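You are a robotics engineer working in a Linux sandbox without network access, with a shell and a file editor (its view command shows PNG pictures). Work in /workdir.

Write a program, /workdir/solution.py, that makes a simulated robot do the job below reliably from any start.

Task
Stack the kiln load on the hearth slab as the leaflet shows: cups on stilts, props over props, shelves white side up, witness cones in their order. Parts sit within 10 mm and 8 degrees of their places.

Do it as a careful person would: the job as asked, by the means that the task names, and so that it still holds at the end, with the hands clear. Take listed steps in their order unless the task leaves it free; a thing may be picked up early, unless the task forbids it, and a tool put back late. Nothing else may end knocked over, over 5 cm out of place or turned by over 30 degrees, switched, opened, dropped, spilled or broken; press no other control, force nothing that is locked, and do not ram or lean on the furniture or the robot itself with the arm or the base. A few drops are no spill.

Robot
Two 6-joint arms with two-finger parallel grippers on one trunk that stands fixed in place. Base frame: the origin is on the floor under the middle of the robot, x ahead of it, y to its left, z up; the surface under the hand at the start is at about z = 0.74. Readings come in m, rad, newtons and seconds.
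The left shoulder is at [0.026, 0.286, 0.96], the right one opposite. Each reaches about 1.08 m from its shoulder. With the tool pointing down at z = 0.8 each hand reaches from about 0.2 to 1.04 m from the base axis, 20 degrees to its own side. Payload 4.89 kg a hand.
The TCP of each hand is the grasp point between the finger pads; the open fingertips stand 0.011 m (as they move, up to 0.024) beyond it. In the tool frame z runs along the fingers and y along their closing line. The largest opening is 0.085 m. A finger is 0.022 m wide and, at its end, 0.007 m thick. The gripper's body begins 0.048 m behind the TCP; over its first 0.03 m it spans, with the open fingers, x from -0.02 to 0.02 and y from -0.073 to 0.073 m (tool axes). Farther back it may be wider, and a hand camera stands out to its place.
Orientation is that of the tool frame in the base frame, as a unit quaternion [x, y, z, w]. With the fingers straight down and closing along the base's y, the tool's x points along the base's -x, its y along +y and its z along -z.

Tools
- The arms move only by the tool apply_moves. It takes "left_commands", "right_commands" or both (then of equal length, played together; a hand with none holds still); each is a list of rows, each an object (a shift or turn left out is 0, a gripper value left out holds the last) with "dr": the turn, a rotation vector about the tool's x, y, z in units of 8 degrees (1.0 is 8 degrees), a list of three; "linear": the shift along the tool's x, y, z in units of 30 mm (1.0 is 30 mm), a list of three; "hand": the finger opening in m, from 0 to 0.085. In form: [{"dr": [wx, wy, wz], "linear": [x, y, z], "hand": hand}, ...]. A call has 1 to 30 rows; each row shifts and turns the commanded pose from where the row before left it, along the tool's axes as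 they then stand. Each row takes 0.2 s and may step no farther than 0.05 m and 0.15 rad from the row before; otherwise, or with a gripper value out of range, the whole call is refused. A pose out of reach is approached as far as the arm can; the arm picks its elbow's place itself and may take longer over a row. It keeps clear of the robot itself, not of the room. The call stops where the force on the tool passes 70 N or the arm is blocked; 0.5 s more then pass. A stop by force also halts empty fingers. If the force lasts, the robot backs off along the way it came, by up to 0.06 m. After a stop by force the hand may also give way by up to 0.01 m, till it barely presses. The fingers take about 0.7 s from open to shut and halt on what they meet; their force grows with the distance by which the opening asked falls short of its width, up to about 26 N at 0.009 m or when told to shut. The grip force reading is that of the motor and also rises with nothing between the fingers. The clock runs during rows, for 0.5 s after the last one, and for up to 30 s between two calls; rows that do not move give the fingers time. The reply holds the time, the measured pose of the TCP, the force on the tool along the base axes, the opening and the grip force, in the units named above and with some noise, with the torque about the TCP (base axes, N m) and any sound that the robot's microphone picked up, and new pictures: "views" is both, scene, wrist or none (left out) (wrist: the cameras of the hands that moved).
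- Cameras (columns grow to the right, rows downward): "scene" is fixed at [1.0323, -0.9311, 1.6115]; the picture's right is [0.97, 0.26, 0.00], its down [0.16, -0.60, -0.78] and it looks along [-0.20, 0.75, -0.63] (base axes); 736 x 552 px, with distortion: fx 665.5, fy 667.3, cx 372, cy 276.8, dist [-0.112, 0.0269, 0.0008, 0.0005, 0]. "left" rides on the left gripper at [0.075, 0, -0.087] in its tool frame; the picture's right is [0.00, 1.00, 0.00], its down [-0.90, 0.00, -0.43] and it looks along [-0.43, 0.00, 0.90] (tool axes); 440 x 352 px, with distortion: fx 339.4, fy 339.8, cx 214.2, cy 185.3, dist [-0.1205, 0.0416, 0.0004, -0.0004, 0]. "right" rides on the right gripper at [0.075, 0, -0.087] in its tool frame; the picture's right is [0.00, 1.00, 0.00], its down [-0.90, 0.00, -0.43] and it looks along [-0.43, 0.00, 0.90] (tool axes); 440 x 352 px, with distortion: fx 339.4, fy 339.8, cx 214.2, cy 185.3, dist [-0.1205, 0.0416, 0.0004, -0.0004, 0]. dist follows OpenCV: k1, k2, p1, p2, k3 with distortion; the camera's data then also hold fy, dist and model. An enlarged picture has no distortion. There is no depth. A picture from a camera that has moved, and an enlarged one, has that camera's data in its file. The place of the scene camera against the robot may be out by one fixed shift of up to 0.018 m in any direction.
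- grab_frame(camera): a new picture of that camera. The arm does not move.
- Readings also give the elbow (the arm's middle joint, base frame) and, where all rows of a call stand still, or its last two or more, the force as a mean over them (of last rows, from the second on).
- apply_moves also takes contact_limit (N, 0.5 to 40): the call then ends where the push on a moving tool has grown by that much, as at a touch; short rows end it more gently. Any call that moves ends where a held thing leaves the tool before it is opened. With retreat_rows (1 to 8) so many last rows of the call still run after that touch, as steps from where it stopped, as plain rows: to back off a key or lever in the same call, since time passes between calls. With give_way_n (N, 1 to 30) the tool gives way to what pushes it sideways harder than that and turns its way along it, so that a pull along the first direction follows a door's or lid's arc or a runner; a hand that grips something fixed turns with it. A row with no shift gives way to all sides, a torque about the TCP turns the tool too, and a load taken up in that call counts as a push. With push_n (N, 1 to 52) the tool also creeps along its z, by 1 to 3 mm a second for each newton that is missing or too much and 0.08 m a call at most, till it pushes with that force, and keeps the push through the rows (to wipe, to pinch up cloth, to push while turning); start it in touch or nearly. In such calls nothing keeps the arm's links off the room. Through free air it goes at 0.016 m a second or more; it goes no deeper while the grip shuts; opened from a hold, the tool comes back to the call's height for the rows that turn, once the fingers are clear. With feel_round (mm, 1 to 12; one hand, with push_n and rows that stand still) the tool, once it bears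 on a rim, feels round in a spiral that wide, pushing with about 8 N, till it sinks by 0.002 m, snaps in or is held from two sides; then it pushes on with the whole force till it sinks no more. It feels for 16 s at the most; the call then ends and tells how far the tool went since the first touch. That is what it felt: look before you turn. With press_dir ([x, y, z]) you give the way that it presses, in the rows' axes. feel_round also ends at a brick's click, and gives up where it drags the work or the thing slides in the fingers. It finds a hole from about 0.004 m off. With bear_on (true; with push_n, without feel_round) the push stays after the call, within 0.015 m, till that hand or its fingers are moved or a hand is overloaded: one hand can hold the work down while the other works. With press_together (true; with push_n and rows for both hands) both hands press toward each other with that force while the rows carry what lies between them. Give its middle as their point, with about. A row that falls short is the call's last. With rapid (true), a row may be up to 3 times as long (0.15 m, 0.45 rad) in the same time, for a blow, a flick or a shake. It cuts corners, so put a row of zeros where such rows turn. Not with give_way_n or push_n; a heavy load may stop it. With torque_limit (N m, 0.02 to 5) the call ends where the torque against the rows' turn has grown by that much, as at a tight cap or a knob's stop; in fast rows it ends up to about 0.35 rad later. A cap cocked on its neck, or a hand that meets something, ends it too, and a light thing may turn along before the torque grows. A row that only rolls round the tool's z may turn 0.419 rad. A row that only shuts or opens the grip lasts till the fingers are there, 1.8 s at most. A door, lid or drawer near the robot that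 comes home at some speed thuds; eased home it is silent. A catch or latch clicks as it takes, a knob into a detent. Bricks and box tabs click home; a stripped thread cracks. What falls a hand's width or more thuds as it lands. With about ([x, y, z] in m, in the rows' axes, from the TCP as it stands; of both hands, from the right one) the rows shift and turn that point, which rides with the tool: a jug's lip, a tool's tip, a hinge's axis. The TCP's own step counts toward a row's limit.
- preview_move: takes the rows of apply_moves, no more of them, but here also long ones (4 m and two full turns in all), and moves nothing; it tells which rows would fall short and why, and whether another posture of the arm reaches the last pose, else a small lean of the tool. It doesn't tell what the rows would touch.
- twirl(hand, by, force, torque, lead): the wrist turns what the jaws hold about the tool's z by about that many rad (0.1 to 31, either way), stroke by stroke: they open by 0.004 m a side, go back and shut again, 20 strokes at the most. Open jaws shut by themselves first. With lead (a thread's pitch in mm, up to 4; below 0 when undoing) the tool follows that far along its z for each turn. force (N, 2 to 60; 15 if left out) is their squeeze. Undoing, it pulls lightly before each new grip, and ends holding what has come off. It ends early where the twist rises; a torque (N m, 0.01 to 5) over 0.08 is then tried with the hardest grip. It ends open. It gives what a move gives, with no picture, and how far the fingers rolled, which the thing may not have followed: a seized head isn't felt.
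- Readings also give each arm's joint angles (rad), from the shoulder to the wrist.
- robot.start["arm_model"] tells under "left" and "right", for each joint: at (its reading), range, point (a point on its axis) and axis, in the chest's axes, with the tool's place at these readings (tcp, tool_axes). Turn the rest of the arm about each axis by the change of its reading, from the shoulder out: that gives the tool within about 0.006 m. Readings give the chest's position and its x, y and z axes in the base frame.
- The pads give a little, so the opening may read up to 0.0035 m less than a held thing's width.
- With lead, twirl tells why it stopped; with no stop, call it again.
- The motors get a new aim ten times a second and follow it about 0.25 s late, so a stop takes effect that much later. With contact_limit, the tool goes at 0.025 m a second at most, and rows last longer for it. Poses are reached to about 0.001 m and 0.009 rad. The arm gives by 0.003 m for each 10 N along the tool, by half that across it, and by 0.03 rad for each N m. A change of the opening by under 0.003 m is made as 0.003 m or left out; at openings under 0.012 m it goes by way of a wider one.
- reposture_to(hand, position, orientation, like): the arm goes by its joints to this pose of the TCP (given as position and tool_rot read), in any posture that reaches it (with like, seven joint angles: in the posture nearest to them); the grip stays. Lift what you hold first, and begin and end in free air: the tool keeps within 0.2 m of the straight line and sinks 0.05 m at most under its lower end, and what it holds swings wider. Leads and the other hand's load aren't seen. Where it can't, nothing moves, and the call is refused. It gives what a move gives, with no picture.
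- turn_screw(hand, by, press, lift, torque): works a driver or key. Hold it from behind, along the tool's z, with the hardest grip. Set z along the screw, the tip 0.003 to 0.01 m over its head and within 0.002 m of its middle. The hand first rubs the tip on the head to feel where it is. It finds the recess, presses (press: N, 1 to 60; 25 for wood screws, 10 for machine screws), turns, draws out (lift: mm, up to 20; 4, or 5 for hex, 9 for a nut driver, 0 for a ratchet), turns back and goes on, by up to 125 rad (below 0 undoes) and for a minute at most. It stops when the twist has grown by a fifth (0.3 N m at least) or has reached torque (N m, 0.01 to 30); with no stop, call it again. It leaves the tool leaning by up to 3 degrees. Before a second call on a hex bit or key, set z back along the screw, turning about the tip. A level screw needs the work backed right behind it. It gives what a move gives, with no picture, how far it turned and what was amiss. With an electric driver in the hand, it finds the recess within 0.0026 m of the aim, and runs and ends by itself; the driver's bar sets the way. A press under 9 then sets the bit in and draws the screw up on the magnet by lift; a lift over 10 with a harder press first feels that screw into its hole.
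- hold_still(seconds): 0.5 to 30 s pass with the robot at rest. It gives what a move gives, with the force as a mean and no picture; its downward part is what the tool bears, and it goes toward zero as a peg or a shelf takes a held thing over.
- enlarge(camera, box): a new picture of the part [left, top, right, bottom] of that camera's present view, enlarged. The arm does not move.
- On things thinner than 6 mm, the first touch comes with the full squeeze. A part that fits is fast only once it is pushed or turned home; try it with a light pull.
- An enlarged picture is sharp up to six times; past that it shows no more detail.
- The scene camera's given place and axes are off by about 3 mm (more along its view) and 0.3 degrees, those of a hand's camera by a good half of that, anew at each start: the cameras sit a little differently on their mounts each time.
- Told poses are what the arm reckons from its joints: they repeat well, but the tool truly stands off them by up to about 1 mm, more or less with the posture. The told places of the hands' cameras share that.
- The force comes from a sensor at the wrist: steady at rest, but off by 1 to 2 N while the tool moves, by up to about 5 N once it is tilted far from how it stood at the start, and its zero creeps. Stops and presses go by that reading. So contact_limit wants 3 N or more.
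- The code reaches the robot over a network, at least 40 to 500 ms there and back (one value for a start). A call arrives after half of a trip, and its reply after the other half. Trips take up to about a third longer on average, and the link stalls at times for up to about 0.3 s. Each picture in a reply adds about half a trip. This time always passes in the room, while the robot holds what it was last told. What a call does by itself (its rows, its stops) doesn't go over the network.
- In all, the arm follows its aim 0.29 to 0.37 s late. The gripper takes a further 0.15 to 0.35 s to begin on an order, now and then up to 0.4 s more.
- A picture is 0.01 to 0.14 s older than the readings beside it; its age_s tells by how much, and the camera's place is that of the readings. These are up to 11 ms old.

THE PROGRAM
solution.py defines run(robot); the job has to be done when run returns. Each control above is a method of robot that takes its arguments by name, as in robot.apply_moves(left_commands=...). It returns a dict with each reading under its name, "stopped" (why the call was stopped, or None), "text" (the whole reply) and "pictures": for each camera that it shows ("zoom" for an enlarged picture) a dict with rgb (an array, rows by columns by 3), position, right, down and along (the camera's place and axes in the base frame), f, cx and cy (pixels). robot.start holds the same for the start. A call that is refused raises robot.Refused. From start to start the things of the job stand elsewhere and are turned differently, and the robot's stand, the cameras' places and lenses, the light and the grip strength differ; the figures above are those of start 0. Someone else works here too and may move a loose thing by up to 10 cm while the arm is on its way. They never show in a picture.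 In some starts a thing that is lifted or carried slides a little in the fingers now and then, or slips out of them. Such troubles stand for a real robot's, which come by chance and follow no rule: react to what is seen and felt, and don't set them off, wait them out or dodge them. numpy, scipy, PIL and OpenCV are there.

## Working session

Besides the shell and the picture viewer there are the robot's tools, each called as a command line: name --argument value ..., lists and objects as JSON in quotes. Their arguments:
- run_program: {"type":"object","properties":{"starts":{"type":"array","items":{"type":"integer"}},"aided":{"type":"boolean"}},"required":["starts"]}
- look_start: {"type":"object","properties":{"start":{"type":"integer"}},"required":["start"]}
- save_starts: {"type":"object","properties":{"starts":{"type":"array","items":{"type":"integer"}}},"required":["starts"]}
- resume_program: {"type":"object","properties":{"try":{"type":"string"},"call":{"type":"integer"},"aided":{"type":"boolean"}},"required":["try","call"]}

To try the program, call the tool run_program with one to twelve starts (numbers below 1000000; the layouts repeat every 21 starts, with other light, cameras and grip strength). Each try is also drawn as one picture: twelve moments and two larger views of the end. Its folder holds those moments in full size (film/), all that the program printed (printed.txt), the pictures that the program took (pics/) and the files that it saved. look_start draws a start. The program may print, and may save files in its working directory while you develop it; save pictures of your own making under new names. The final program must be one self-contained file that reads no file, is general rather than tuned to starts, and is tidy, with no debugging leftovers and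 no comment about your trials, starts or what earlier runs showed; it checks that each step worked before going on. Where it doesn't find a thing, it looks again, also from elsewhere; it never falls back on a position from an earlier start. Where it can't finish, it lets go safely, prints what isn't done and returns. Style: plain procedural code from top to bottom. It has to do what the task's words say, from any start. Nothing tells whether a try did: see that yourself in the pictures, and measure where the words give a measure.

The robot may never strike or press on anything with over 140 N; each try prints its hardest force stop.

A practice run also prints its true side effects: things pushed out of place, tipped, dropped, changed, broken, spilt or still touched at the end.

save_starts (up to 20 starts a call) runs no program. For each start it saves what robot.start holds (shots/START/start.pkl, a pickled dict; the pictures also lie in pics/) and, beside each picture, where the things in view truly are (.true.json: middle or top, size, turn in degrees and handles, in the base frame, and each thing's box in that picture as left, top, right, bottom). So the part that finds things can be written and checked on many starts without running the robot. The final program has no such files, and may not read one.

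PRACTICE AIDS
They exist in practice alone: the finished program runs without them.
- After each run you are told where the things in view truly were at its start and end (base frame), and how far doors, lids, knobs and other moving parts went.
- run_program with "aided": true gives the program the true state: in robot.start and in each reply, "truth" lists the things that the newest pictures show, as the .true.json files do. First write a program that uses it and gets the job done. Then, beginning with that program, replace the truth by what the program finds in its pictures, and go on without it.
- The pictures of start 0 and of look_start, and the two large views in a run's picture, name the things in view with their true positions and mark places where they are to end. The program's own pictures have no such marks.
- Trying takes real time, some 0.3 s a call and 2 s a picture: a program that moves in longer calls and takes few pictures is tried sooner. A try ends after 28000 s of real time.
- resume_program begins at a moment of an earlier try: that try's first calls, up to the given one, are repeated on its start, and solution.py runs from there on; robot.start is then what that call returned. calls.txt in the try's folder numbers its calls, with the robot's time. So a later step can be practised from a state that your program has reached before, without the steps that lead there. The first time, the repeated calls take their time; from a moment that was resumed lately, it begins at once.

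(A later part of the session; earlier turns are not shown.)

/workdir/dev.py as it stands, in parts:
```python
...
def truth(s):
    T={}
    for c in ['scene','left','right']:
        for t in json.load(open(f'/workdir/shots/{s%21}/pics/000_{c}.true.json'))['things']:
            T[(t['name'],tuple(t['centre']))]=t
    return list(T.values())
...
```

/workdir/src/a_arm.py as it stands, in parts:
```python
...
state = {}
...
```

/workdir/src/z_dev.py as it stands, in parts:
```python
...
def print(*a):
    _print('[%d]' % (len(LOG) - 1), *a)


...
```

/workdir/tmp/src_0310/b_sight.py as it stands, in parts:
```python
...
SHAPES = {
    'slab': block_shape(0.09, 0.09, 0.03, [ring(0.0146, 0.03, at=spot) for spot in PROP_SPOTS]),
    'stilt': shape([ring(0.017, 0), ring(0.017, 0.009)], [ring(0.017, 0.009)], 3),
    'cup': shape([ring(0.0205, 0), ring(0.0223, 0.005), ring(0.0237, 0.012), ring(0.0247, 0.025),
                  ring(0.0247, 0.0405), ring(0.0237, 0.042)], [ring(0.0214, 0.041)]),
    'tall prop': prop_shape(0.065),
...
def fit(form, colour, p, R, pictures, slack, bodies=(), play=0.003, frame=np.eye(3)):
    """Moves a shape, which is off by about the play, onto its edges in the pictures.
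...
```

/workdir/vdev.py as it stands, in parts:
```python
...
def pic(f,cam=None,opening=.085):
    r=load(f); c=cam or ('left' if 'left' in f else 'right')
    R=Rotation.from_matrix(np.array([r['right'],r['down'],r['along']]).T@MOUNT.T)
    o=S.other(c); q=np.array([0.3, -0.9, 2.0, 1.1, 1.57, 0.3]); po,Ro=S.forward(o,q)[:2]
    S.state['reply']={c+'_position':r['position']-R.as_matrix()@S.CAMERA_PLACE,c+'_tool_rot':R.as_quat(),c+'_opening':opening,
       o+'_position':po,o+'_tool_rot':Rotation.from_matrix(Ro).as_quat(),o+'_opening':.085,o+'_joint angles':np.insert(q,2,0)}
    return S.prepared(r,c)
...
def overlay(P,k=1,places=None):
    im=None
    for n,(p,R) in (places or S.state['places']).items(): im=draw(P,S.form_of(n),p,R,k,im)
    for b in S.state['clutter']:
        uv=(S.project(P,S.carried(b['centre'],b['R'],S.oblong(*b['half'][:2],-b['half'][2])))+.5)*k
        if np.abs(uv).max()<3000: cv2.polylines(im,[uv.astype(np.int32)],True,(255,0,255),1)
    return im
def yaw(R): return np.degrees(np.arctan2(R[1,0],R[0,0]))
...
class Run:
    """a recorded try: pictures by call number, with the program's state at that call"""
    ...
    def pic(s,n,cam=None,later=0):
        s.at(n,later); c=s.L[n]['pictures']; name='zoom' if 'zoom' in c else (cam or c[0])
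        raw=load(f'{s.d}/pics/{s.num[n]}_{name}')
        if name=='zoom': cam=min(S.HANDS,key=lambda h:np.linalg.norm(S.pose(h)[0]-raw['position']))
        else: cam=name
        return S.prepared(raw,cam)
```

resume_program --try "026_start1" --call 145

```text
start 1: the program ran to its end; ended at 1033 s after 189 calls; force stops 0; side effects: none; picture: runs/029_start1/film.png
truly, at the start (base frame, m): hearth slab middle [0.808, 0.07, 0.755], turned -44.0 degrees; tall kiln prop middle [0.558, -0.005, 0.772], turned -55.0 degrees; short kiln prop middle [0.755, 0.332, 0.765], turned -37.0 degrees; tall kiln prop middle [0.705, 0.229, 0.772], turned -94.0 degrees; short kiln prop middle [0.674, 0.111, 0.765], turned 48.0 degrees; tall kiln prop middle [0.554, 0.084, 0.772], turned 84.0 degrees; short kiln prop middle [0.475, 0.166, 0.765], turned -167.0 degrees; kiln stilt middle [0.525, 0.203, 0.746], turned 1.0 degrees; chalky espresso cup middle [0.581, -0.083, 0.761], turned -105.0 degrees; kiln stilt middle [0.655, 0.17, 0.746], turned -57.0 degrees; chalky espresso cup middle [0.674, 0.322, 0.761], turned -97.0 degrees; kiln shelf middle [1.001, -0.109, 0.826], turned 135.0 degrees; kiln shelf middle [1.036, -0.142, 0.826], turned 135.0 degrees; cone holder middle [0.753, -0.081, 0.746], turned -81.0 degrees; witness cone middle [0.742, -0.249, 0.76], turned -102.0 degrees; witness cone middle [0.872, -0.108, 0.76], turned -25.0 degrees
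truly, at the end (base frame, m): hearth slab middle [0.808, 0.07, 0.755], turned -44.0 degrees; tall kiln prop middle [0.811, -0.015, 0.802], turned 122.0 degrees; short kiln prop middle [0.755, 0.332, 0.765], turned -37.0 degrees; tall kiln prop middle [0.724, 0.066, 0.802], turned -142.0 degrees; short kiln prop middle [0.674, 0.111, 0.765], turned 48.0 degrees; short kiln prop middle [0.475, 0.166, 0.765], turned -167.0 degrees; kiln stilt middle [0.846, 0.044, 0.776], turned -163.0 degrees; chalky espresso cup middle [0.846, 0.044, 0.804], turned -60.0 degrees; kiln shelf middle [0.808, 0.07, 0.839], turned -134.0 degrees; kiln shelf middle [1.036, -0.142, 0.826], turned -41.0 degrees; cone holder middle [0.804, 0.071, 0.85], turned -45.0 degrees; witness cone middle [0.787, 0.092, 0.868], turned -45.0 degrees; witness cone middle [0.805, 0.069, 0.868], turned -166.0 degrees; witness cone middle [0.685, -0.113, 0.76], turned 99.0 degrees; terracotta salt dish middle [0.94, -0.033, 0.751], turned -45.0 degrees
line [ 0.  -0.5 -0. ] 1.1998780792639163 [0.1 0.1 0.1]
[88]    line [-0.2  0.7 -0. ] 0.9998780792638273 [-0.4 -0.1  0.1]
[89]    line [-0.1 -0.2 -0. ] 1.3998780792638943 [0.1 0.1 0.1]
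[90]    !! call 90 stopped in row 4 (right hand): the force on the tool changed by as much as was asked; the commanded pose now lies on the row's line, as far along as the tool got []
[90]    sunk [ 0.2 -0.3  0. ] [ 0.2 -0.9  1.9]
[91]    rim 0.76 0.88 holder [1.5 2.1 1.2] cone [ 0.1 -0.   0.5] to go [ 1.3 -1.1  0. ] [0.1 0.  0.3]
[93]    line [ 1.  -0.1 -0. ] 1.2918102855172808 [ 0.1  0.  -0.2]
[94]    line [-1.   0.3 -0. ] 1.5918102855172478 [ 0.1  0.  -0.2]
[95]    line [ 0.2 -0.2 -0. ] 1.5918102855172478 [0.1 0.  0.3]
[96]    line [-0.2  0.9 -0. ] 1.4918102855172588 [-0.3 -0.1  0.3]
[97]    line [ 0.3 -1.  -0. ] 1.0918102855173029 [ 0.1  0.  -0.2]
[98]    !! call 98 stopped in row 5 (right hand): the force on the tool changed by as much as was asked; the commanded pose now lies on the row's line, as far along as the tool got []
[98]    sunk [ 0.4 -1.1  0. ] [ 0.6 -0.8  1.7]
[99]    rim 0.94 0.85 holder [-0.4  4.   0.8] cone [ 0.2 -0.3 -0.4] to go [-1.7  1.1 -0. ] [ 0.1  0.3 -0.3]
[101]    line [-0.3 -0.  -0. ] 1.4872745262634046 [ 0.3 -0.1 -0.3]
[102]    line [ 0.6  0.4 -0. ] 0.8872745262633597 [-0.4  0.2  0.2]
[103]    line [-0.3 -0.5 -0. ] 1.8872745262633606 [-0.  -0.3  0.1]
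[104]    line [-0.4  0.2 -0. ] 1.0872745262634487 [0.2 0.3 0.1]
[105]    line [ 1.2 -0.  -0. ] 1.2872745262634266 [-0.1 -0.3 -0.4]
[106]    sunk [1.3 0.4 5.8] [ 0.3 -0.6  3.3]
[108]   look 0.02 [-0.3  0.6  0. ] [-0.   0.  -3.7]
[108] Trouble: the pink cone does not stand where it was set down
[110]    looked 0 ['pink cone']
[112]    looked 1 ['pink cone']
[120]    looked 2 ['pink cone']
[128]    looked 3 ['pink cone']
[128] Trouble: the pink cone was not found
[130]    looked 0 ['pink cone']
[132]    looked 1 ['pink cone']
[140]    looked 2 ['pink cone']
[148]    looked 3 ['pink cone']
[148] Trouble: the pink cone was not found
[150]    looked 0 ['pink cone']
[152]    looked 1 ['pink cone']
[160]    looked 2 ['pink cone']
[168]    looked 3 ['pink cone']
[168] Trouble: the pink cone was not found
[170]    looked 0 ['pink cone']
[172]    looked 1 ['pink cone']
[180]    looked 2 ['pink cone']
[188]    looked 3 ['pink cone']
[188] Trouble: the pink cone was not found
[189] Not done: pink cone, purple cone, first short prop, second short prop, third short prop, second shelf, dish
[189] cpu 59.4 t 1032.4
```

```bash
cd /workdir && ls runs/029_start1 && cut -c1-220 runs/029_start1/printed.txt | head -120; ls runs/029_start1/pics | head -80
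```

```text
calls.txt
film
film.png
log.pkl
pics
printed.txt
solution.py
[0] yellow cone right 1.4 tilt 12  
[3]   look 0.93 [-0.7  1.  -0. ] [0.  0.  3.2]
[6]   grip 14.1 38.1 [0.2 0.1 0.5]
[8]   held 0.83 True [-2.   0.2  3.8] [-0.   0.5  0. ] open 14.1
[11]    !! call 11 stopped in row 10 (right hand): the force on the tool changed by as much as was asked; the commanded pose now lies on the row's line, as far along as the tool got []
[11]    level -3.3109943932495556
[12]    rim 0.95 0.85 holder [ 0.2 -0.2  0.5] cone [ 1.3 -0.4  3.9] to go [-2.9  2.5 -0. ] [-1.3 -1.   1.6]
[14]    line [-0.6 -0.1 -0. ] 1.3689927418298886 [ 0.1  0.3 -0.3]
[15]    line [ 0.8  0.1 -0. ] 1.2689927418298996 [-0.1 -0.2  0.2]
[16]    line [-0.3 -0.2 -0. ] 1.0689927418299217 [-0.1 -0.2  0.2]
[17]    line [-0.2 -0.2 -0. ] 1.3689927418298886 [ 0.2  0.4 -0.4]
[18]    line [ 0.7  0.1 -0. ] 2.0689927418299225 [-0.1 -0.3  0.1]
[19]    !! call 19 stopped in row 5 (right hand): the force on the tool changed by as much as was asked; the commanded pose now lies on the row's line, as far along as the tool got []
[19]    sunk [ 0.7  0.4 -0.1] [ 0.6 -0.7  1.8]
[20]    rim 0.95 0.88 holder [ 0.5 -0.1  0.4] cone [-0.1 -0.  -0.3] to go [ 1.2  0.6 -0. ] [ 0.2 -0.3  0.3]
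[22]    line [ 0.3 -0.  -0. ] 0.9903662384783685 [0.  0.1 0.2]
[23]    line [-0.5 -0.4 -0. ] 1.4903662384783134 [-0.   0.1 -0.3]
[24]    line [ 0.2 -0.  -0. ] 1.7903662384783914 [0.  0.1 0.2]
[25]    line [ 0.1  0.9 -0. ] 1.3903662384783244 [ 0.1 -0.4 -0.2]
[26]    line [-0.4 -0.5 -0. ] 1.9903662384783694 [-0.1  0.2  0.2]
[27]    !! call 27 stopped in row 8 (right hand): the force on the tool changed by as much as was asked; the commanded pose now lies on the row's line, as far along as the tool got []
[27]    sunk [-0.4 -0.4  5.6] [ 0.8 -0.8  1.9]
[30]   look 0.60 [-0.   0.3  0. ] [-0.   0.   0.2]
[30]   off [0.2 1.2 0. ] -120.1
[30] pink cone right 2.2 tilt 12  
[33]   look 0.90 [ 0.2  0.5 -0. ] [-0.   0.   1.5]
[36]   grip 13.7 39.0 [-0.4  0.3  0.4]
[39]   held 0.68 True [ 3.5  0.4 -2.3] [ 0.1 -1.5  0. ] open 13.7
[42]    !! call 42 stopped in row 10 (right hand): the force on the tool changed by as much as was asked; the commanded pose now lies on the row's line, as far along as the tool got []
[42]    level -1.435820929062026
[43]    rim 0.96 0.73 holder [ 1.5 -0.6  0.5] cone [-0.9  0.3  2. ] to go [0.1 1.8 0. ] [-1.5 -1.4  0.4]
[45]    line [-0.5 -0.1 -0. ] 1.4168643208599674 [ 0.2 -0.2 -0.1]
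[46]    line [ 0.4  0.3 -0. ] 1.3168643208599784 [-0.2  0.1 -0.1]
[47]    line [-0.2  0.1 -0. ] 1.2168643208599894 [-0.1 -0.1 -0.2]
[48]    line [ 0.6  0.2 -0. ] 1.5168643208599564 [0.2 0.1 0.1]
[49]    line [ 0.1 -0.7 -0. ] 0.7168643208599335 [0.2 0.1 0.1]
[50]    !! call 50 stopped in row 4 (right hand): the force on the tool changed by as much as was asked; the commanded pose now lies on the row's line, as far along as the tool got []
[50]    sunk [ 0.1 -0.8 -0.2] [ 0.4 -0.8  2.3]
[51]    rim 0.95 0.77 holder [1.5 1.  0.5] cone [ 0.4  0.5 -0.2] to go [-0.3  0.4  0. ] [-0.2  0.9 -0.1]
[53]    line [-0. -0. -0.] 0.9823640432425895 [-0.4 -0.1 -0.1]
[54]    !! call 54 stopped in row 5 (right hand): the force on the tool changed by as much as was asked; the commanded pose now lies on the row's line, as far along as the tool got []
[54]    sunk [-0. -0.  0.] [ 0.8 -0.8  2.3]
[55]    rim 0.95 0.77 holder [1.5 1.5 0.8] cone [0.3 0.2 0.3] to go [-0.4  0.2 -0. ] [-0.9  0.3  0.2]
[57]    line [-0.1  0.2 -0. ] 0.8822078745210904 [0.2 0.1 0.2]
[58]    line [-0. -0. -0.] 1.7822078745209913 [-0.2  0.  -0.3]
[59]    !! call 59 stopped in row 5 (right hand): the force on the tool changed by as much as was asked; the commanded pose now lies on the row's line, as far along as the tool got []
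[59]    sunk [ 0.4 -0.2 -0.4] [ 0.3 -0.9  1.7]
[60]    rim 0.95 0.78 holder [1.  2.  0.6] cone [ 0.2 -0.4 -0.2] to go [-0.4  0.5 -0.3] [-0.1  0.5 -0.5]
[62]    line [ 0.4 -0.4 -0. ] 1.0888424084624093 [-0.  0. -0.]
[63]    line [-0.3  0.6 -0. ] 1.2888424084623873 [-0.  0. -0.]
[64]    line [ 0.2 -0.6 -0. ] 1.5888424084623542 [-0.  0. -0.]
[65]    line [-0.4  1.2 -0. ] 1.4888424084623653 [-0.  0. -0.]
[66]    line [ 0.6 -0.8 -0. ] 0.5888424084623534 [ 0.  -0.1  0.3]
[67]    !! call 67 stopped in row 5 (right hand): the force on the tool changed by as much as was asked; the commanded pose now lies on the row's line, as far along as the tool got []
[67]    sunk [ 0.5 -0.9 -0.2] [ 0.4 -0.7  1.6]
[68]    rim 0.95 0.79 holder [0.1 3.4 0.8] cone [0.2 0.4 0.1] to go [-0.4  0.1 -0.2] [0.1 0.  0.1]
[70]    line [ 0.1  0.1 -0. ] 1.3861408144256737 [0.1 0.  0.1]
[71]    !! call 71 stopped in row 4 (right hand): the force on the tool changed by as much as was asked; the commanded pose now lies on the row's line, as far along as the tool got []
[71]    sunk [ 0.1  0.3 -0.1] [ 0.2 -0.8  2.2]
[72]    rim 0.95 0.80 holder [-0.   3.2  0.6] cone [ 0.2 -0.5 -0.1] to go [-0.3  0.6 -0.1] [ 0.7  0.6 -0.3]
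[74]    line [-0.2 -0.4 -0. ] 1.09368614630323 [-0.2 -0.2 -0.2]
[75]    line [ 0.5  0.5 -0. ] 1.4936861463031859 [ 0.3  0.1 -0.1]
[76]    line [-0.6  0.3 -0. ] 1.2936861463032079 [-0.1 -0.1  0.3]
[77]    line [ 0.7 -0.6 -0. ] 1.4936861463031859 [-0.2 -0.2 -0.2]
[78]    line [-0.6  0.3 -0. ] 1.193686146303219 [ 0.1  0.5 -0.2]
[79]    !! call 79 stopped in row 5 (right hand): the force on the tool changed by as much as was asked; the commanded pose now lies on the row's line, as far along as the tool got []
[79]    sunk [-0.6  0.2 -0.1] [ 0.4 -0.6  1.8]
[79] Trouble: the cone does not go into its socket
[81]   held 0.75 True [-1.8  0.3  4. ] [0.1 2.  0. ] open 13.7
[84]    !! call 84 stopped in row 6 (right hand): the force on the tool changed by as much as was asked; the commanded pose now lies on the row's line, as far along as the tool got []
[84]    level 1.7973643576574272
[85]    rim 0.77 0.88 holder [0.3 3.  0.7] cone [-0.4  1.  -1.1] to go [-1.8  4.7  0. ] [-0.   0.7  0.2]
[87]    line [ 0.  -0.5 -0. ] 1.1998780792639163 [0.1 0.1 0.1]
[88]    line [-0.2  0.7 -0. ] 0.9998780792638273 [-0.4 -0.1  0.1]
[89]    line [-0.1 -0.2 -0. ] 1.3998780792638943 [0.1 0.1 0.1]
[90]    !! call 90 stopped in row 4 (right hand): the force on the tool changed by as much as was asked; the commanded pose now lies on the row's line, as far along as the tool got []
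[90]    sunk [ 0.2 -0.3  0. ] [ 0.2 -0.9  1.9]
[91]    rim 0.76 0.88 holder [1.5 2.1 1.2] cone [ 0.1 -0.   0.5] to go [ 1.3 -1.1  0. ] [0.1 0.  0.3]
[93]    line [ 1.  -0.1 -0. ] 1.2918102855172808 [ 0.1  0.  -0.2]
[94]    line [-1.   0.3 -0. ] 1.5918102855172478 [ 0.1  0.  -0.2]
[95]    line [ 0.2 -0.2 -0. ] 1.5918102855172478 [0.1 0.  0.3]
[96]    line [-0.2  0.9 -0. ] 1.4918102855172588 [-0.3 -0.1  0.3]
[97]    line [ 0.3 -1.  -0. ] 1.0918102855173029 [ 0.1  0.  -0.2]
[98]    !! call 98 stopped in row 5 (right hand): the force on the tool changed by as much as was asked; the commanded pose now lies on the row's line, as far along as the tool got []
[98]    sunk [ 0.4 -1.1  0. ] [ 0.6 -0.8  1.7]
[99]    rim 0.94 0.85 holder [-0.4  4.   0.8] cone [ 0.2 -0.3 -0.4] to go [-1.7  1.1 -0. ] [ 0.1  0.3 -0.3]
[101]    line [-0.3 -0.  -0. ] 1.4872745262634046 [ 0.3 -0.1 -0.3]
[102]    line [ 0.6  0.4 -0. ] 0.8872745262633597 [-0.4  0.2  0.2]
[103]    line [-0.3 -0.5 -0. ] 1.8872745262633606 [-0.  -0.3  0.1]
[104]    line [-0.4  0.2 -0. ] 1.0872745262634487 [0.2 0.3 0.1]
[105]    line [ 1.2 -0.  -0. ] 1.2872745262634266 [-0.1 -0.3 -0.4]
[106]    sunk [1.3 0.4 5.8] [ 0.3 -0.6  3.3]
[108]   look 0.02 [-0.3  0.6  0. ] [-0.   0.  -3.7]
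[108] Trouble: the pink cone does not stand where it was set down
[110]    looked 0 ['pink cone']
[112]    looked 1 ['pink cone']
[120]    looked 2 ['pink cone']
[128]    looked 3 ['pink cone']
[128] Trouble: the pink cone was not found
[130]    looked 0 ['pink cone']
[132]    looked 1 ['pink cone']
[140]    looked 2 ['pink cone']
[148]    looked 3 ['pink cone']
[148] Trouble: the pink cone was not found
[150]    looked 0 ['pink cone']
[152]    looked 1 ['pink cone']
[160]    looked 2 ['pink cone']
[168]    looked 3 ['pink cone']
[168] Trouble: the pink cone was not found
[170]    looked 0 ['pink cone']
[172]    looked 1 ['pink cone']
[180]    looked 2 ['pink cone']
[188]    looked 3 ['pink cone']
[188] Trouble: the pink cone was not found
[189] Not done: pink cone, purple cone, first short prop, second short prop, third short prop, second shelf, dish
[189] cpu 59.4 t 1032.4
181_left.json
181_left.png
183_right.json
183_right.png
184_zoom.json
184_zoom.png
190_right.json
190_right.png
194_zoom.json
194_zoom.png
203_zoom.json
203_zoom.png
213_right.json
213_right.png
214_zoom.json
214_zoom.png
216_right.json
216_right.png
217_zoom.json
217_zoom.png
224_right.json
224_right.png
228_zoom.json
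228_zoom.png
236_zoom.json
236_zoom.png
241_zoom.json
241_zoom.png
246_zoom.json
246_zoom.png
254_zoom.json
254_zoom.png
258_zoom.json
258_zoom.png
268_right.json
268_right.png
272_zoom.json
272_zoom.png
279_zoom.json
279_zoom.png
287_zoom.json
287_zoom.png
296_right.json
296_right.png
298_right.json
298_right.png
299_right.json
299_right.png
300_right.json
300_right.png
301_right.json
301_right.png
302_right.json
302_right.png
303_right.json
303_right.png
304_right.json
304_right.png
305_right.json
305_right.png
306_right.json
306_right.png
307_right.json
307_right.png
309_right.json
309_right.png
310_right.json
310_right.png
311_right.json
311_right.png
312_right.json
312_right.png
313_right.json
313_right.png
314_right.json
314_right.png
315_right.json
315_right.png
316_right.json
316_right.png
```

View /workdir/runs/029_start1/film.png

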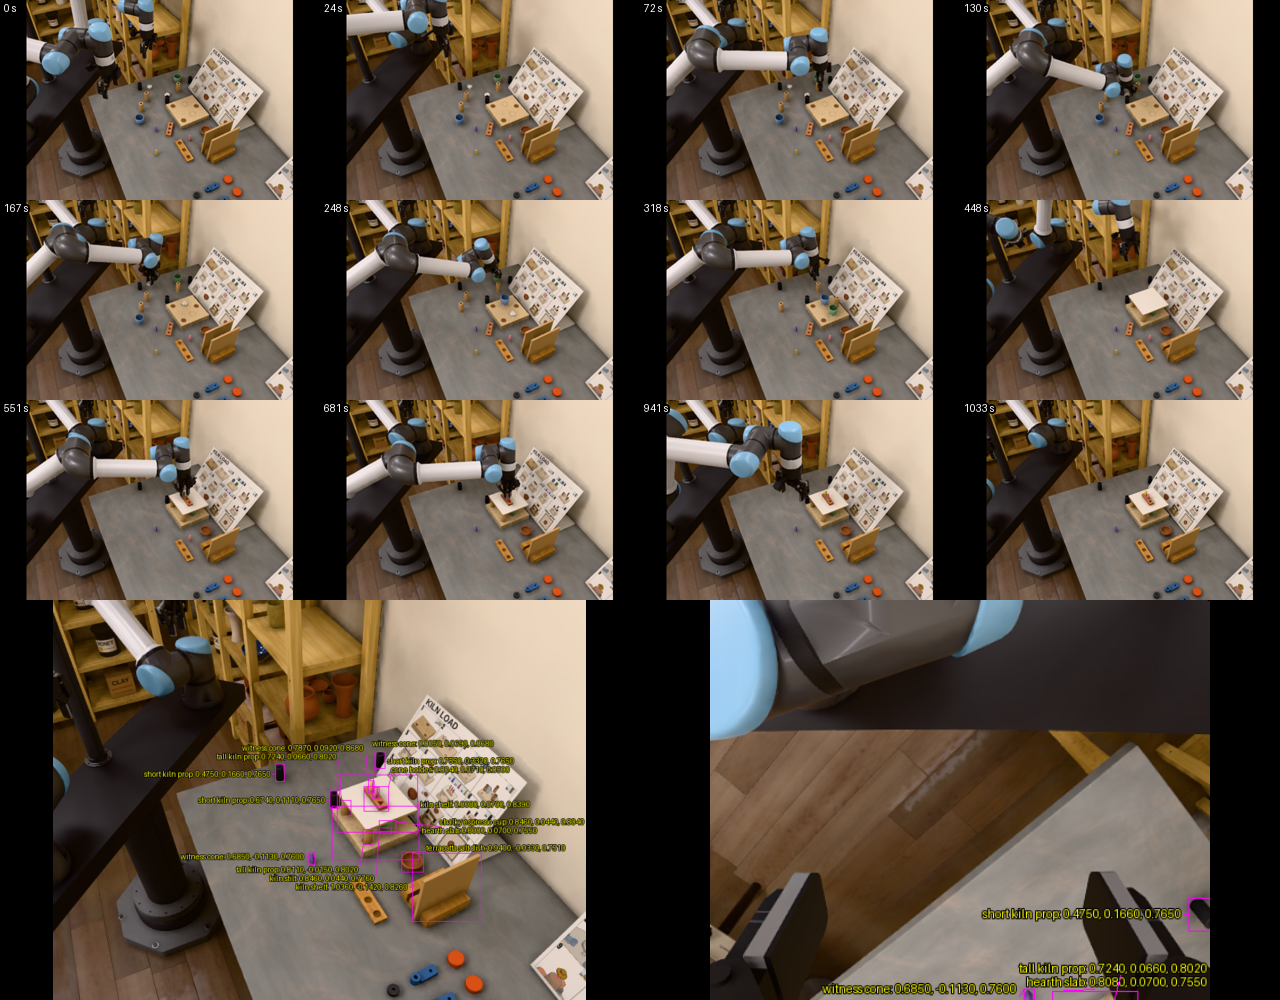

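```bash
cd /workdir && cat mont.py; cat vdev.py; cat dev.py | head -60
```

```text
import sys, numpy as np
from PIL import Image, ImageDraw
def mont(files,out,cols=3,scale=1.0,label=True):
    ims=[Image.open(f).convert('RGB') if isinstance(f,str) else Image.fromarray(f) for f in files]
    ims=[i.resize((int(i.width*scale),int(i.height*scale)),Image.BICUBIC) for i in ims]
    w=max(i.width for i in ims);h=max(i.height for i in ims)
    M=Image.new('RGB',(w*cols,h*((len(ims)+cols-1)//cols)))
    for k,i in enumerate(ims):
        if label and isinstance(files[k],str): ImageDraw.Draw(i).text((3,3),files[k].split('/')[-1],fill=(255,0,255))
        M.paste(i,((k%cols)*w,(k//cols)*h))
    M.save(out)
if __name__=='__main__':
    mont(sys.argv[4:],sys.argv[1],int(sys.argv[2]),float(sys.argv[3]))
import sys; sys.path.insert(0,'/workdir')
from dev import *
import solution as S
from scipy.spatial.transform import Rotation
MOUNT=np.array([[0,1,0],[-.9028,0,-.43],[-.43,0,.9028]]).T
def reset(): S.state.update(places={},clutter=[],grey={},mount={h:np.zeros(6) for h in S.HANDS},held={},lens={},unknown=[],**{'table end':0.141})
reset()
def pic(f,cam=None,opening=.085):
    r=load(f); c=cam or ('left' if 'left' in f else 'right')
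    R=Rotation.from_matrix(np.array([r['right'],r['down'],r['along']]).T@MOUNT.T)
    o=S.other(c); q=np.array([0.3, -0.9, 2.0, 1.1, 1.57, 0.3]); po,Ro=S.forward(o,q)[:2]
    S.state['reply']={c+'_position':r['position']-R.as_matrix()@S.CAMERA_PLACE,c+'_tool_rot':R.as_quat(),c+'_opening':opening,
       o+'_position':po,o+'_tool_rot':Rotation.from_matrix(Ro).as_quat(),o+'_opening':.085,o+'_joint angles':np.insert(q,2,0)}
    return S.prepared(r,c)
def logged(d,n,cam):
    """picture of call n in a recorded try"""
    L=pickle.load(open(d+'/log.pkl','rb')); S.state['reply']=L[n]
    f=glob.glob(f'{d}/pics/{n:03d}_*.png'); f=[x for x in f if cam in x or 'zoom' in x][0]
    return S.prepared(load(f),cam)
def draw(P,form,p,R,k=2,im=None,col=(0,255,255)):
    if im is None: im=cv2.resize(P['rgb'].astype(np.uint8),None,fx=k,fy=k,interpolation=cv2.INTER_CUBIC)
    pts,n,o=S.edge_points(form,p,R,P)
    for u,v in (S.project(P,S.carried(p,R,pts))+.5)*k-.5:
        if abs(u)<1e4 and abs(v)<1e4: cv2.circle(im,(int(round(u)),int(round(v))),1 if k>1.5 else 0,col,-1)
    return im
def overlay(P,k=1,places=None):
    im=None
    for n,(p,R) in (places or S.state['places']).items(): im=draw(P,S.form_of(n),p,R,k,im)
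    for b in S.state['clutter']:
        uv=(S.project(P,S.carried(b['centre'],b['R'],S.oblong(*b['half'][:2],-b['half'][2])))+.5)*k
        if np.abs(uv).max()<3000: cv2.polylines(im,[uv.astype(np.int32)],True,(255,0,255),1)
    return im
def yaw(R): return np.degrees(np.arctan2(R[1,0],R[0,0]))
def old_survey(s):
    d=glob.glob(f'/workdir/runs/0[01][09]_start{s}')[0]
    return [pic(f) for f in sorted(glob.glob(d+'/pics/*.png')) if 'scene' not in f and '000_' not in f]
TN={'slab':'hearth slab','tall prop':'tall kiln prop','short prop':'short kiln prop','stilt':'kiln stilt','cup':'chalky espresso cup','shelf':'kiln shelf','holder':'cone holder','cone':'witness cone'}
def terr(s,kind,p,R):
    c=p+R[:,2]*S.SHAPES[kind]['height']/2
    T=[t for t in truth(s) if t['name']==TN.get(kind)]
    if not T: return None
    t=min(T,key=lambda t:np.linalg.norm(c-t['centre'])); f=S.SHAPES[kind]['folds']
    y=yaw(R) if kind!='shelf' else np.degrees(S.heading(R[:,2]))
    return np.linalg.norm((c-t['centre'])[:2])*1000, (S.wrap(y-t['yaw'],360/(f if kind!='shelf' else 1)) if f else 0)
def recorded(d,upto=999):
    """all whole pictures of a recorded try, in order"""
    L=pickle.load(open(d+'/log.pkl','rb')); out=[]
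    for n,r in enumerate(L[:upto]):
        for cam in r.get('pictures',[]):
            if cam in ('left','right'):
                S.state['reply']=r; out.append(S.prepared(load(f'{d}/pics/{n:03d}_{cam}'),cam))
    return out
def survey(s):
    reset(); d=glob.glob(f'/workdir/runs/02[45]_start{s+21}')[0]
    L=pickle.load(open(d+'/log.pkl','rb')); F=sorted(glob.glob(d+'/pics/*_right.png'))[1:]; R=[r for r in L[1:] if r.get('pictures')]
    out=[]
    for f,r in zip(F,R): S.state['reply']=r; out.append(S.prepared(load(f),'right'))
    return out
class Run:
    """a recorded try: pictures by call number, with the program's state at that call"""
    def __init__(s,d):
        s.d=glob.glob(f'/workdir/runs/{d}*')[0]; s.L=pickle.load(open(s.d+'/log.pkl','rb'))
        F=sorted(glob.glob(s.d+'/pics/*.png')); nums=sorted({os.path.basename(f).split('_')[0] for f in F},key=int)
        s.num=dict(zip([n for n,r in enumerate(s.L) if r.get('pictures')],nums))
    def at(s,n,later=0):
        import copy
        S.state.update(copy.deepcopy(s.L[min(n+later,len(s.L)-1)]['state']))
        k=n
        while 'right_position' not in s.L[k]: k-=1
        S.state['reply']=s.L[k]
    def pic(s,n,cam=None,later=0):
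        s.at(n,later); c=s.L[n]['pictures']; name='zoom' if 'zoom' in c else (cam or c[0])
        raw=load(f'{s.d}/pics/{s.num[n]}_{name}')
        if name=='zoom': cam=min(S.HANDS,key=lambda h:np.linalg.norm(S.pose(h)[0]-raw['position']))
        else: cam=name
        return S.prepared(raw,cam)
import numpy as np, cv2, json, pickle, glob, os
from PIL import Image
from mont import mont
np.set_printoptions(precision=4,suppress=True,linewidth=200)
def load(f):
    f=f.replace('.png','')
    p=json.load(open(f+'.json')); p={k:(np.array(v) if isinstance(v,list) else v) for k,v in p.items()}
    p['rgb']=np.array(Image.open(f+'.png').convert('RGB')); return p
def proj(p,X):
    d=np.asarray(X,float)-p['position']
    z=d@p['along']; x=d@p['right']/z; y=d@p['down']/z
    k=p.get('dist',np.zeros(5)); r=x*x+y*y; g=1+k[0]*r+k[1]*r*r
    xd=x*g+2*k[2]*x*y+k[3]*(r+2*x*x); yd=y*g+k[2]*(r+2*y*y)+2*k[3]*x*y
    uv=np.stack([p['f']*xd+p['cx'],p.get('fy',p['f'])*yd+p['cy']],-1)
    uv[(z<0)|(r>1.2)]=-1e4
    return uv
def ray(p,u,v):
    K=np.array([[p['f'],0,p['cx']],[0,p.get('fy',p['f']),p['cy']],[0,0,1]])
    x,y=cv2.undistortPoints(np.array([[[u,v]]],float),K,p.get('dist',np.zeros(5)))[0,0]
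    return x*p['right']+y*p['down']+p['along']
def bp(p,u,v,z):
    r=ray(p,u,v); return p['position']+r*(z-p['position'][2])/r[2]
def tri(obs):
    A=np.zeros((3,3));b=np.zeros(3)
    for p,u,v in obs:
        r=ray(p,u,v); r/=np.linalg.norm(r); M=np.eye(3)-np.outer(r,r); A+=M; b+=M@p['position']
    return np.linalg.solve(A,b)
def top(p,z=.74,x=(1.3,.1),y=(.65,-.55),res=.003,grid=True):
    X,Y=np.meshgrid(np.arange(x[0],x[1],-res),np.arange(y[0],y[1],-res),indexing='ij')
    uv=proj(p,np.stack([X,Y,X*0+z],-1)).astype(np.float32)
    im=cv2.remap(p['rgb'],uv[...,0],uv[...,1],cv2.INTER_LINEAR)
    if grid:
        for g in np.arange(-1,1.5,.2):
            i=int(round((x[0]-g)/res)); j=int(round((y[0]-g)/res))
            if 0<=i<im.shape[0]: im[i,::3]=(0,255,255)
            if 0<=j<im.shape[1]: im[::3,j]=(0,255,255)
    return im
def truth(s):
    T={}
    for c in ['scene','left','right']:
        for t in json.load(open(f'/workdir/shots/{s%21}/pics/000_{c}.true.json'))['things']:
            T[(t['name'],tuple(t['centre']))]=t
    return list(T.values())
def start(s): return pickle.load(open(f'/workdir/shots/{s}/start.pkl','rb'))
```

```bash
cd /workdir && python3 - <<'P'
from PIL import Image
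import glob
d='runs/029_start1/pics/'
names=['194_zoom','203_zoom','214_zoom','228_zoom','236_zoom','241_zoom','254_zoom','279_zoom','296_right']
ims=[Image.open(d+n+'.png').convert('RGB') for n in names]
print([i.size for i in ims])
W,H=520,416
M=Image.new('RGB',(3*W,3*H))
for k,i in enumerate(ims): M.paste(i.resize((W,H),Image.LANCZOS),((k%3)*W,(k//3)*H))
M.save('tmp/m.png')
P
```

```text
[(440, 351), (440, 351), (440, 351), (440, 351), (440, 351), (440, 351), (440, 351), (440, 351), (440, 352)]
```

View /workdir/tmp/m.png

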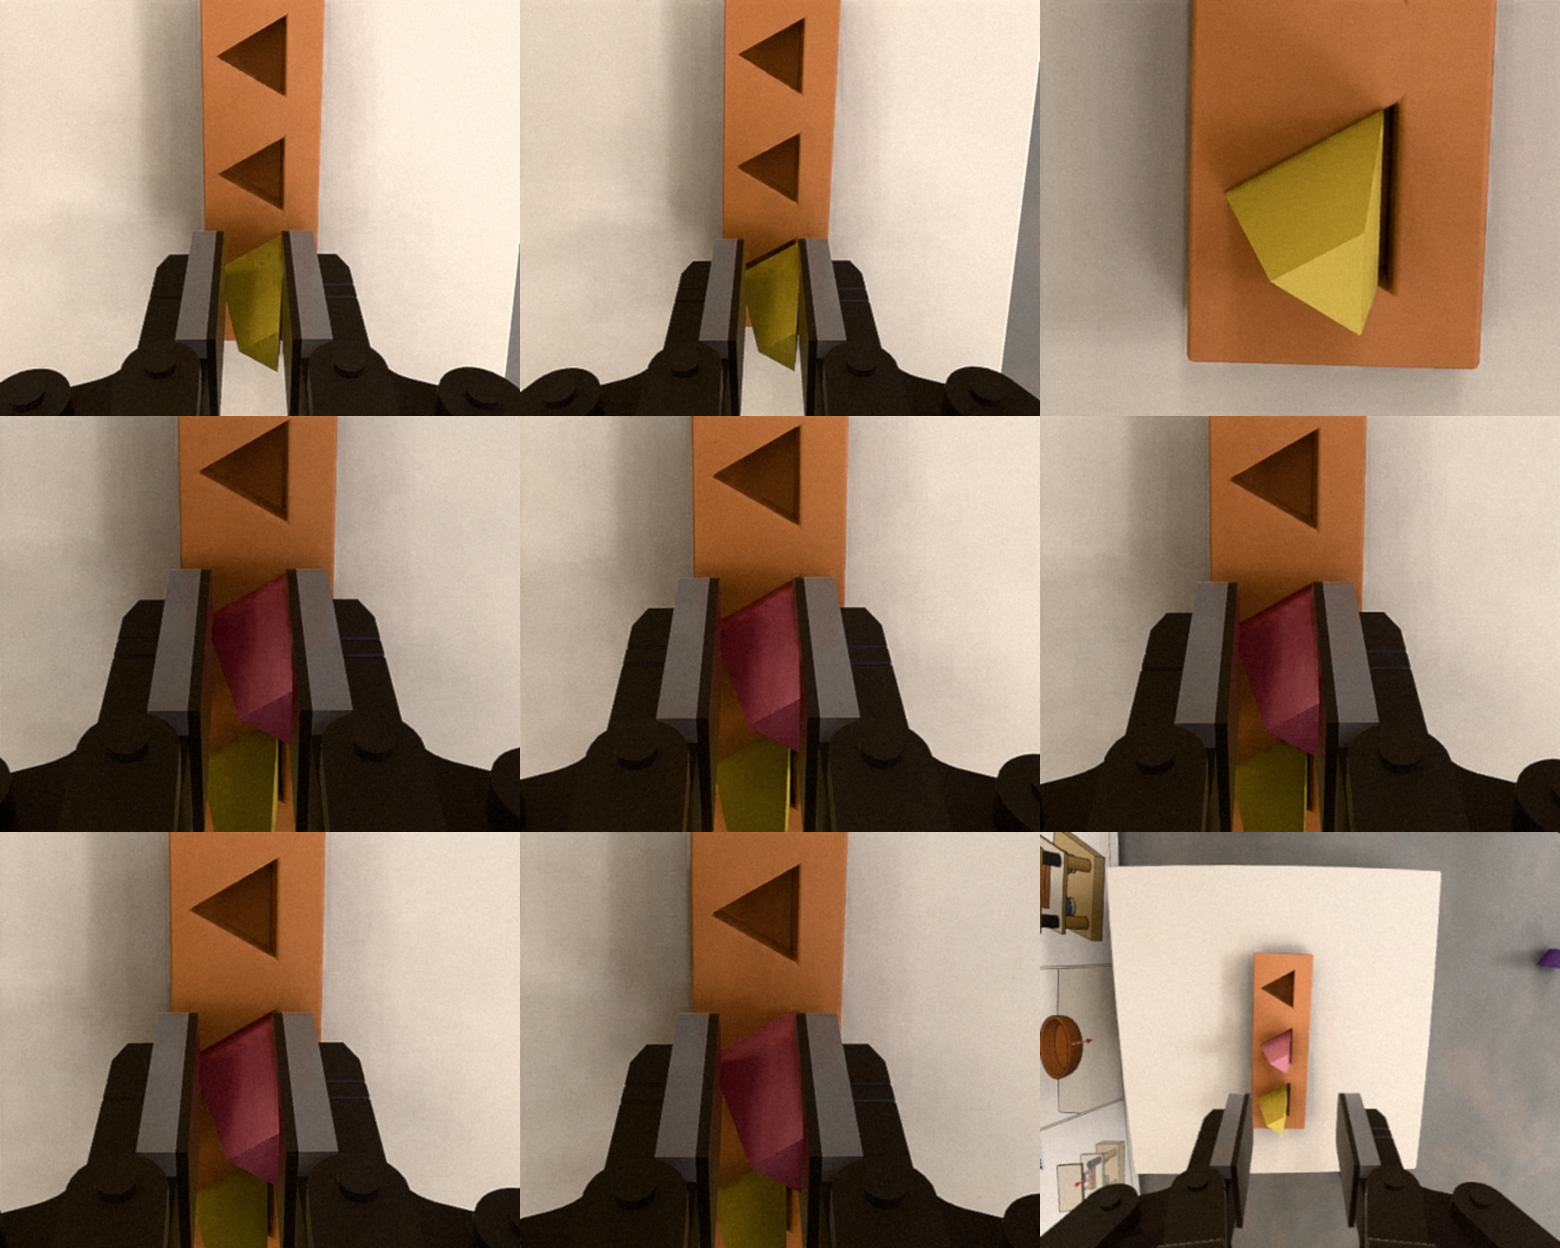

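```bash
cd /workdir && python3 - <<'P'
from vdev import *
r=Run('029')
st=r.L[1]['state']; sl=st['places']['slab']; print('slab',sl[0],yaw(sl[1]))
for n in ('holder','first shelf'):
    p,R=st['places'][n]; print(n,p,yaw(R),(p-sl[0])@sl[1])
print([n for n in r.num][:20], r.num)
ims=[]
for n in (8,12,20,29,39,43,51,55,60,68,72,81,85,91,99,108):
    if n not in r.num: print('no',n); continue
    P=r.pic(n)
    p,R=S.state['places']['holder']
    best=None
    for dx in (-.004,0,.004):
      for dy in (0,.004):
        f=S.fit(S.SHAPES['holder'],'terracotta',p+R@[dx,dy,0],R,[P],np.array([.005,.005,0,0,0,.05]),(),0.002)
        if best is None or f[2]>best[2]: best=f
    print(n,(best[0]-sl[0])@sl[1]*1000,round(yaw(sl[1].T@best[1]),1),round(best[2],2))
P
grep -i "holder" runs/026_start1/printed.txt | head; tail -5 runs/026_start1/printed.txt; head -20 runs/029_start1/calls.txt | cut -c1-250
```

```text
slab [0.8 0.1 0.7] -43.38298977081345
holder [0.8 0.1 0.8] -43.67726692619976 [-0.  -0.   0.1]
first shelf [0.8 0.1 0.8] 46.297941268637864 [ 0.  -0.   0.1]
[0, 2, 3, 8, 12, 20, 29, 30, 32, 33, 39, 43, 51, 55, 60, 68, 72, 81, 85, 91] {0: '181', 2: '183', 3: '184', 8: '190', 12: '194', 20: '203', 29: '213', 30: '214', 32: '216', 33: '217', 39: '224', 43: '228', 51: '236', 55: '241', 60: '246', 68: '254', 72: '258', 81: '268', 85: '272', 91: '279', 99: '287', 108: '296', 109: '298', 110: '299', 111: '300', 112: '301', 113: '302', 114: '303', 115: '304', 116: '305', 117: '306', 118: '307', 119: '309', 120: '310', 121: '311', 122: '312', 123: '313', 124: '314', 125: '315', 126: '316', 127: '317', 128: '318', 129: '319', 130: '321', 131: '322', 132: '323', 133: '324', 134: '325', 135: '326', 136: '327', 137: '328', 138: '329', 139: '330', 140: '331', 141: '332', 142: '334', 143: '335',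 144: '336', 145: '337', 146: '338', 147: '339', 148: '340', 149: '341', 150: '342', 151: '343', 152: '344', 153: '345', 154: '347', 155: '348', 156: '349', 157: '350', 158: '351', 159: '352', 160: '353', 161: '354', 162: '355', 163: '356', 164: '357', 165: '358', 166: '359', 167: '360', 168: '361', 169: '363', 170: '364', 171: '365', 172: '366', 173: '367', 174: '368', 175: '369', 176: '370', 177: '371', 178: '372', 179: '373', 180: '374', 181: '376', 182: '377', 183: '378', 184: '379', 185: '380', 186: '381', 187: '382', 188: '383'}
8 [  0.5 -11.8 104. ] -0.4 0.91
12 [  0.  -11.9 104. ] -0.4 0.88
20 [  0.1 -11.7 104. ] -0.3 0.9
29 [  0.7 -11.4 104. ] -0.4 0.93
39 [  0.8 -11.5 104. ] -0.4 0.84
43 [  1.3 -11.4 104. ] -0.3 0.82
51 [  0.2 -10.3 104. ] 0.2 0.83
55 [ -0.3 -10.  104. ] -0.1 0.81
60 [ -0.9  -9.9 104. ] -0.0 0.83
68 [ -2.5  -9.6 104. ] -0.3 0.83
72 [ -2.5  -9.7 104. ] -0.6 0.83
81 [ -3.1  -9.3 104. ] -0.7 0.82
85 [ -3.6  -9.3 104. ] -1.1 0.79
91 [ -3.7  -9.3 104. ] -0.9 0.77
99 [ -3.3  -9.3 104. ] -0.8 0.76
108 [ -4.1 -10.3 104. ] -2.0 0.29
[130] holder left 1.9084331444082376 [] tilt 0.2562347291645337
[134]    look holder 1.04 [-0.38  0.84  0.29] [-0.   -0.    0.01]
[138]    grip holder 0.0266 38.0 [-0.01  0.25 -0.  ]
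[140]    held holder 0.9 [ 0.38 -0.05  0.96] [-0.   -0.35  0.19] [-0.4 -0.9 -1.2] [ 0.13 -0.07  0.  ]
[143]    down holder True [-0.41 -0.35  0.8 ] [-0.5 -0.5  0.9]
[146]    look holder 1.04 [-0.    0.27  0.97] [ 0.    0.   -0.18]
  File "solution.py", line 1275, in carry
    plan = plans(name, goal, state['places'], [hand])[0]
           ~~~~~~~~~~~~~~~~~~~~~~~~~~~~~~~~~~~~~~~~~~^^^
IndexError: list index out of range
[201] cpu 50.3 t 636.2
1 3.5 s apply_moves
2 6.7 s apply_moves
3 9.5 s apply_moves
4 12.2 s apply_moves
5 15.2 s apply_moves
6 17.9 s apply_moves
7 20.9 s apply_moves
8 24.1 s apply_moves
9 27.1 s apply_moves
10 36.8 s apply_moves
11 43.5 s apply_moves
12 47.2 s apply_moves
13 54.6 s apply_moves
14 56.6 s apply_moves
15 60.5 s apply_moves
16 66.7 s apply_moves
17 72.5 s apply_moves
18 76.6 s apply_moves
19 80.8 s apply_moves
20 88.1 s apply_moves
```

```bash
cd /workdir && python3 - <<'P'
from vdev import *
np.set_printoptions(precision=4,suppress=True,linewidth=200)
r=Run('029')
st=r.L[-1]['state']; sl=st['places']['slab']; print('slab',sl[0],yaw(sl[1]))
for n,(p,R) in st['places'].items():
    print(n,p,round(yaw(R),1),(p-sl[0])@sl[1])
P=r.pic(108)
Image.fromarray(overlay(P,3,{k:v for k,v in S.state['places'].items() if k in('holder','first shelf','yellow cone','pink cone')})).save('tmp/m.png')
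for t in truth(1): print(t)
P
ls runs/029_start1/film
```

```text
slab [0.8084 0.0691 0.74  ] -43.38298977081345
slab [0.8084 0.0691 0.74  ] -43.4 [0. 0. 0.]
leaflet [0.9592 0.1807 0.8736] -44.9 [0.033  0.1847 0.1336]
rack [ 1.0183 -0.1263  0.74  ] -42.7 [ 0.2867  0.0022 -0.    ]
second shelf [ 1.0391 -0.1458  0.8268] -15.3 [0.3153 0.0023 0.0868]
dish [ 0.9403 -0.0331  0.7413] -10.2 [0.1661 0.0164 0.0013]
first short prop [0.4744 0.1639 0.7408] 113.5 [-0.3079 -0.1606  0.0008]
second short prop [0.7551 0.3319 0.7393] 112.2 [-0.2192  0.1544 -0.0007]
purple cone [ 0.6874 -0.1134  0.7411] 98.8 [ 0.0374 -0.2158  0.0011]
third short prop [0.6745 0.1101 0.7401] -3.2 [-0.1255 -0.0621  0.0001]
first stilt [0.7823 0.1049 0.7696] -165.6 [-0.0436  0.0082  0.0296]
second stilt [0.8466 0.0434 0.77  ] -42.0 [0.0453 0.0076 0.03  ]
blue cup [0.7821 0.1045 0.7844] 165.0 [-0.0435  0.0077  0.0444]
green cup [0.8455 0.0435 0.7834] -88.6 [0.0445 0.0068 0.0434]
first tall prop [0.8495 0.1126 0.7698] 60.1 [-0.      0.0598  0.0298]
second tall prop [0.7246 0.0663 0.77  ] 91.5 [-0.059  -0.0596  0.03  ]
third tall prop [ 0.8111 -0.0152  0.77  ] 61.4 [ 0.0598 -0.0594  0.03  ]
first shelf [0.8083 0.0687 0.835 ] 46.3 [ 0.0001 -0.0003  0.095 ]
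holder [0.8001 0.0605 0.844 ] -43.7 [-0.0002 -0.0119  0.104 ]
yellow cone [0.7815 0.0799 0.847 ] -163.7 [-0.027  -0.0106  0.107 ]
{'name': 'hearth slab', 'centre': [0.808, 0.07, 0.755], 'size': [0.18, 0.18, 0.03], 'yaw': -44.0, 'tilt': 0, 'foot_top_z': [0.74, 0.77], 'box': [309, 210, 451, 319]}
{'name': 'tall kiln prop', 'centre': [0.558, -0.005, 0.772], 'size': [0.026, 0.026, 0.065], 'yaw': -55.0, 'tilt': 0, 'foot_top_z': [0.74, 0.805], 'box': [362, 117, 406, 154]}
{'name': 'short kiln prop', 'centre': [0.755, 0.332, 0.765], 'size': [0.026, 0.026, 0.05], 'yaw': -37.0, 'tilt': 0, 'foot_top_z': [0.74, 0.79]}
{'name': 'tall kiln prop', 'centre': [0.705, 0.229, 0.772], 'size': [0.026, 0.026, 0.065], 'yaw': -94.0, 'tilt': 0, 'foot_top_z': [0.74, 0.805]}
{'name': 'short kiln prop', 'centre': [0.674, 0.111, 0.765], 'size': [0.026, 0.026, 0.05], 'yaw': 48.0, 'tilt': 0, 'foot_top_z': [0.74, 0.79], 'box': [422, 198, 451, 231]}
{'name': 'tall kiln prop', 'centre': [0.554, 0.084, 0.772], 'size': [0.026, 0.026, 0.065], 'yaw': 84.0, 'tilt': 0, 'foot_top_z': [0.74, 0.805], 'box': [427, 116, 451, 145]}
{'name': 'short kiln prop', 'centre': [0.475, 0.166, 0.765], 'size': [0.026, 0.026, 0.05], 'yaw': -167.0, 'tilt': 0, 'foot_top_z': [0.74, 0.79]}
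{'name': 'kiln stilt', 'centre': [0.525, 0.203, 0.746], 'size': [0.034, 0.034, 0.013], 'yaw': 1.0, 'tilt': 0, 'foot_top_z': [0.74, 0.753]}
{'name': 'chalky espresso cup', 'centre': [0.581, -0.083, 0.761], 'size': [0.05, 0.048, 0.042], 'yaw': -105.0, 'tilt': 0, 'foot_top_z': [0.74, 0.782], 'box': [294, 129, 339, 174]}
{'name': 'kiln stilt', 'centre': [0.655, 0.17, 0.746], 'size': [0.034, 0.034, 0.013], 'yaw': -57.0, 'tilt': 0, 'foot_top_z': [0.74, 0.753]}
{'name': 'chalky espresso cup', 'centre': [0.674, 0.322, 0.761], 'size': [0.05, 0.048, 0.042], 'yaw': -97.0, 'tilt': 0, 'foot_top_z': [0.74, 0.782]}
{'name': 'kiln shelf', 'centre': [1.001, -0.109, 0.826], 'size': [0.16, 0.16, 0.009], 'yaw': 135.0, 'tilt': 90, 'foot_top_z': [0.746, 0.906], 'box': [236, 342, 278, 378]}
{'name': 'kiln shelf', 'centre': [1.036, -0.142, 0.826], 'size': [0.16, 0.16, 0.009], 'yaw': 135.0, 'tilt': 90, 'foot_top_z': [0.746, 0.906], 'box': [218, 355, 238, 378]}
{'name': 'cone holder', 'centre': [0.753, -0.081, 0.746], 'size': [0.086, 0.027, 0.013], 'yaw': -81.0, 'tilt': 0, 'foot_top_z': [0.74, 0.753], 'box': [270, 241, 329, 268]}
{'name': 'witness cone', 'centre': [0.742, -0.249, 0.76], 'size': [0.016, 0.014, 0.04], 'yaw': -102.0, 'tilt': 0, 'foot_top_z': [0.74, 0.78], 'box': [183, 242, 193, 264]}
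{'name': 'witness cone', 'centre': [0.872, -0.108, 0.76], 'size': [0.016, 0.014, 0.04], 'yaw': -25.0, 'tilt': 0, 'foot_top_z': [0.74, 0.78], 'box': [268, 306, 280, 329]}
00_0s.png
01_24s.png
02_72s.png
03_130s.png
04_167s.png
05_248s.png
06_318s.png
07_448s.png
08_551s.png
09_681s.png
10_941s.png
11_1033s.png
```

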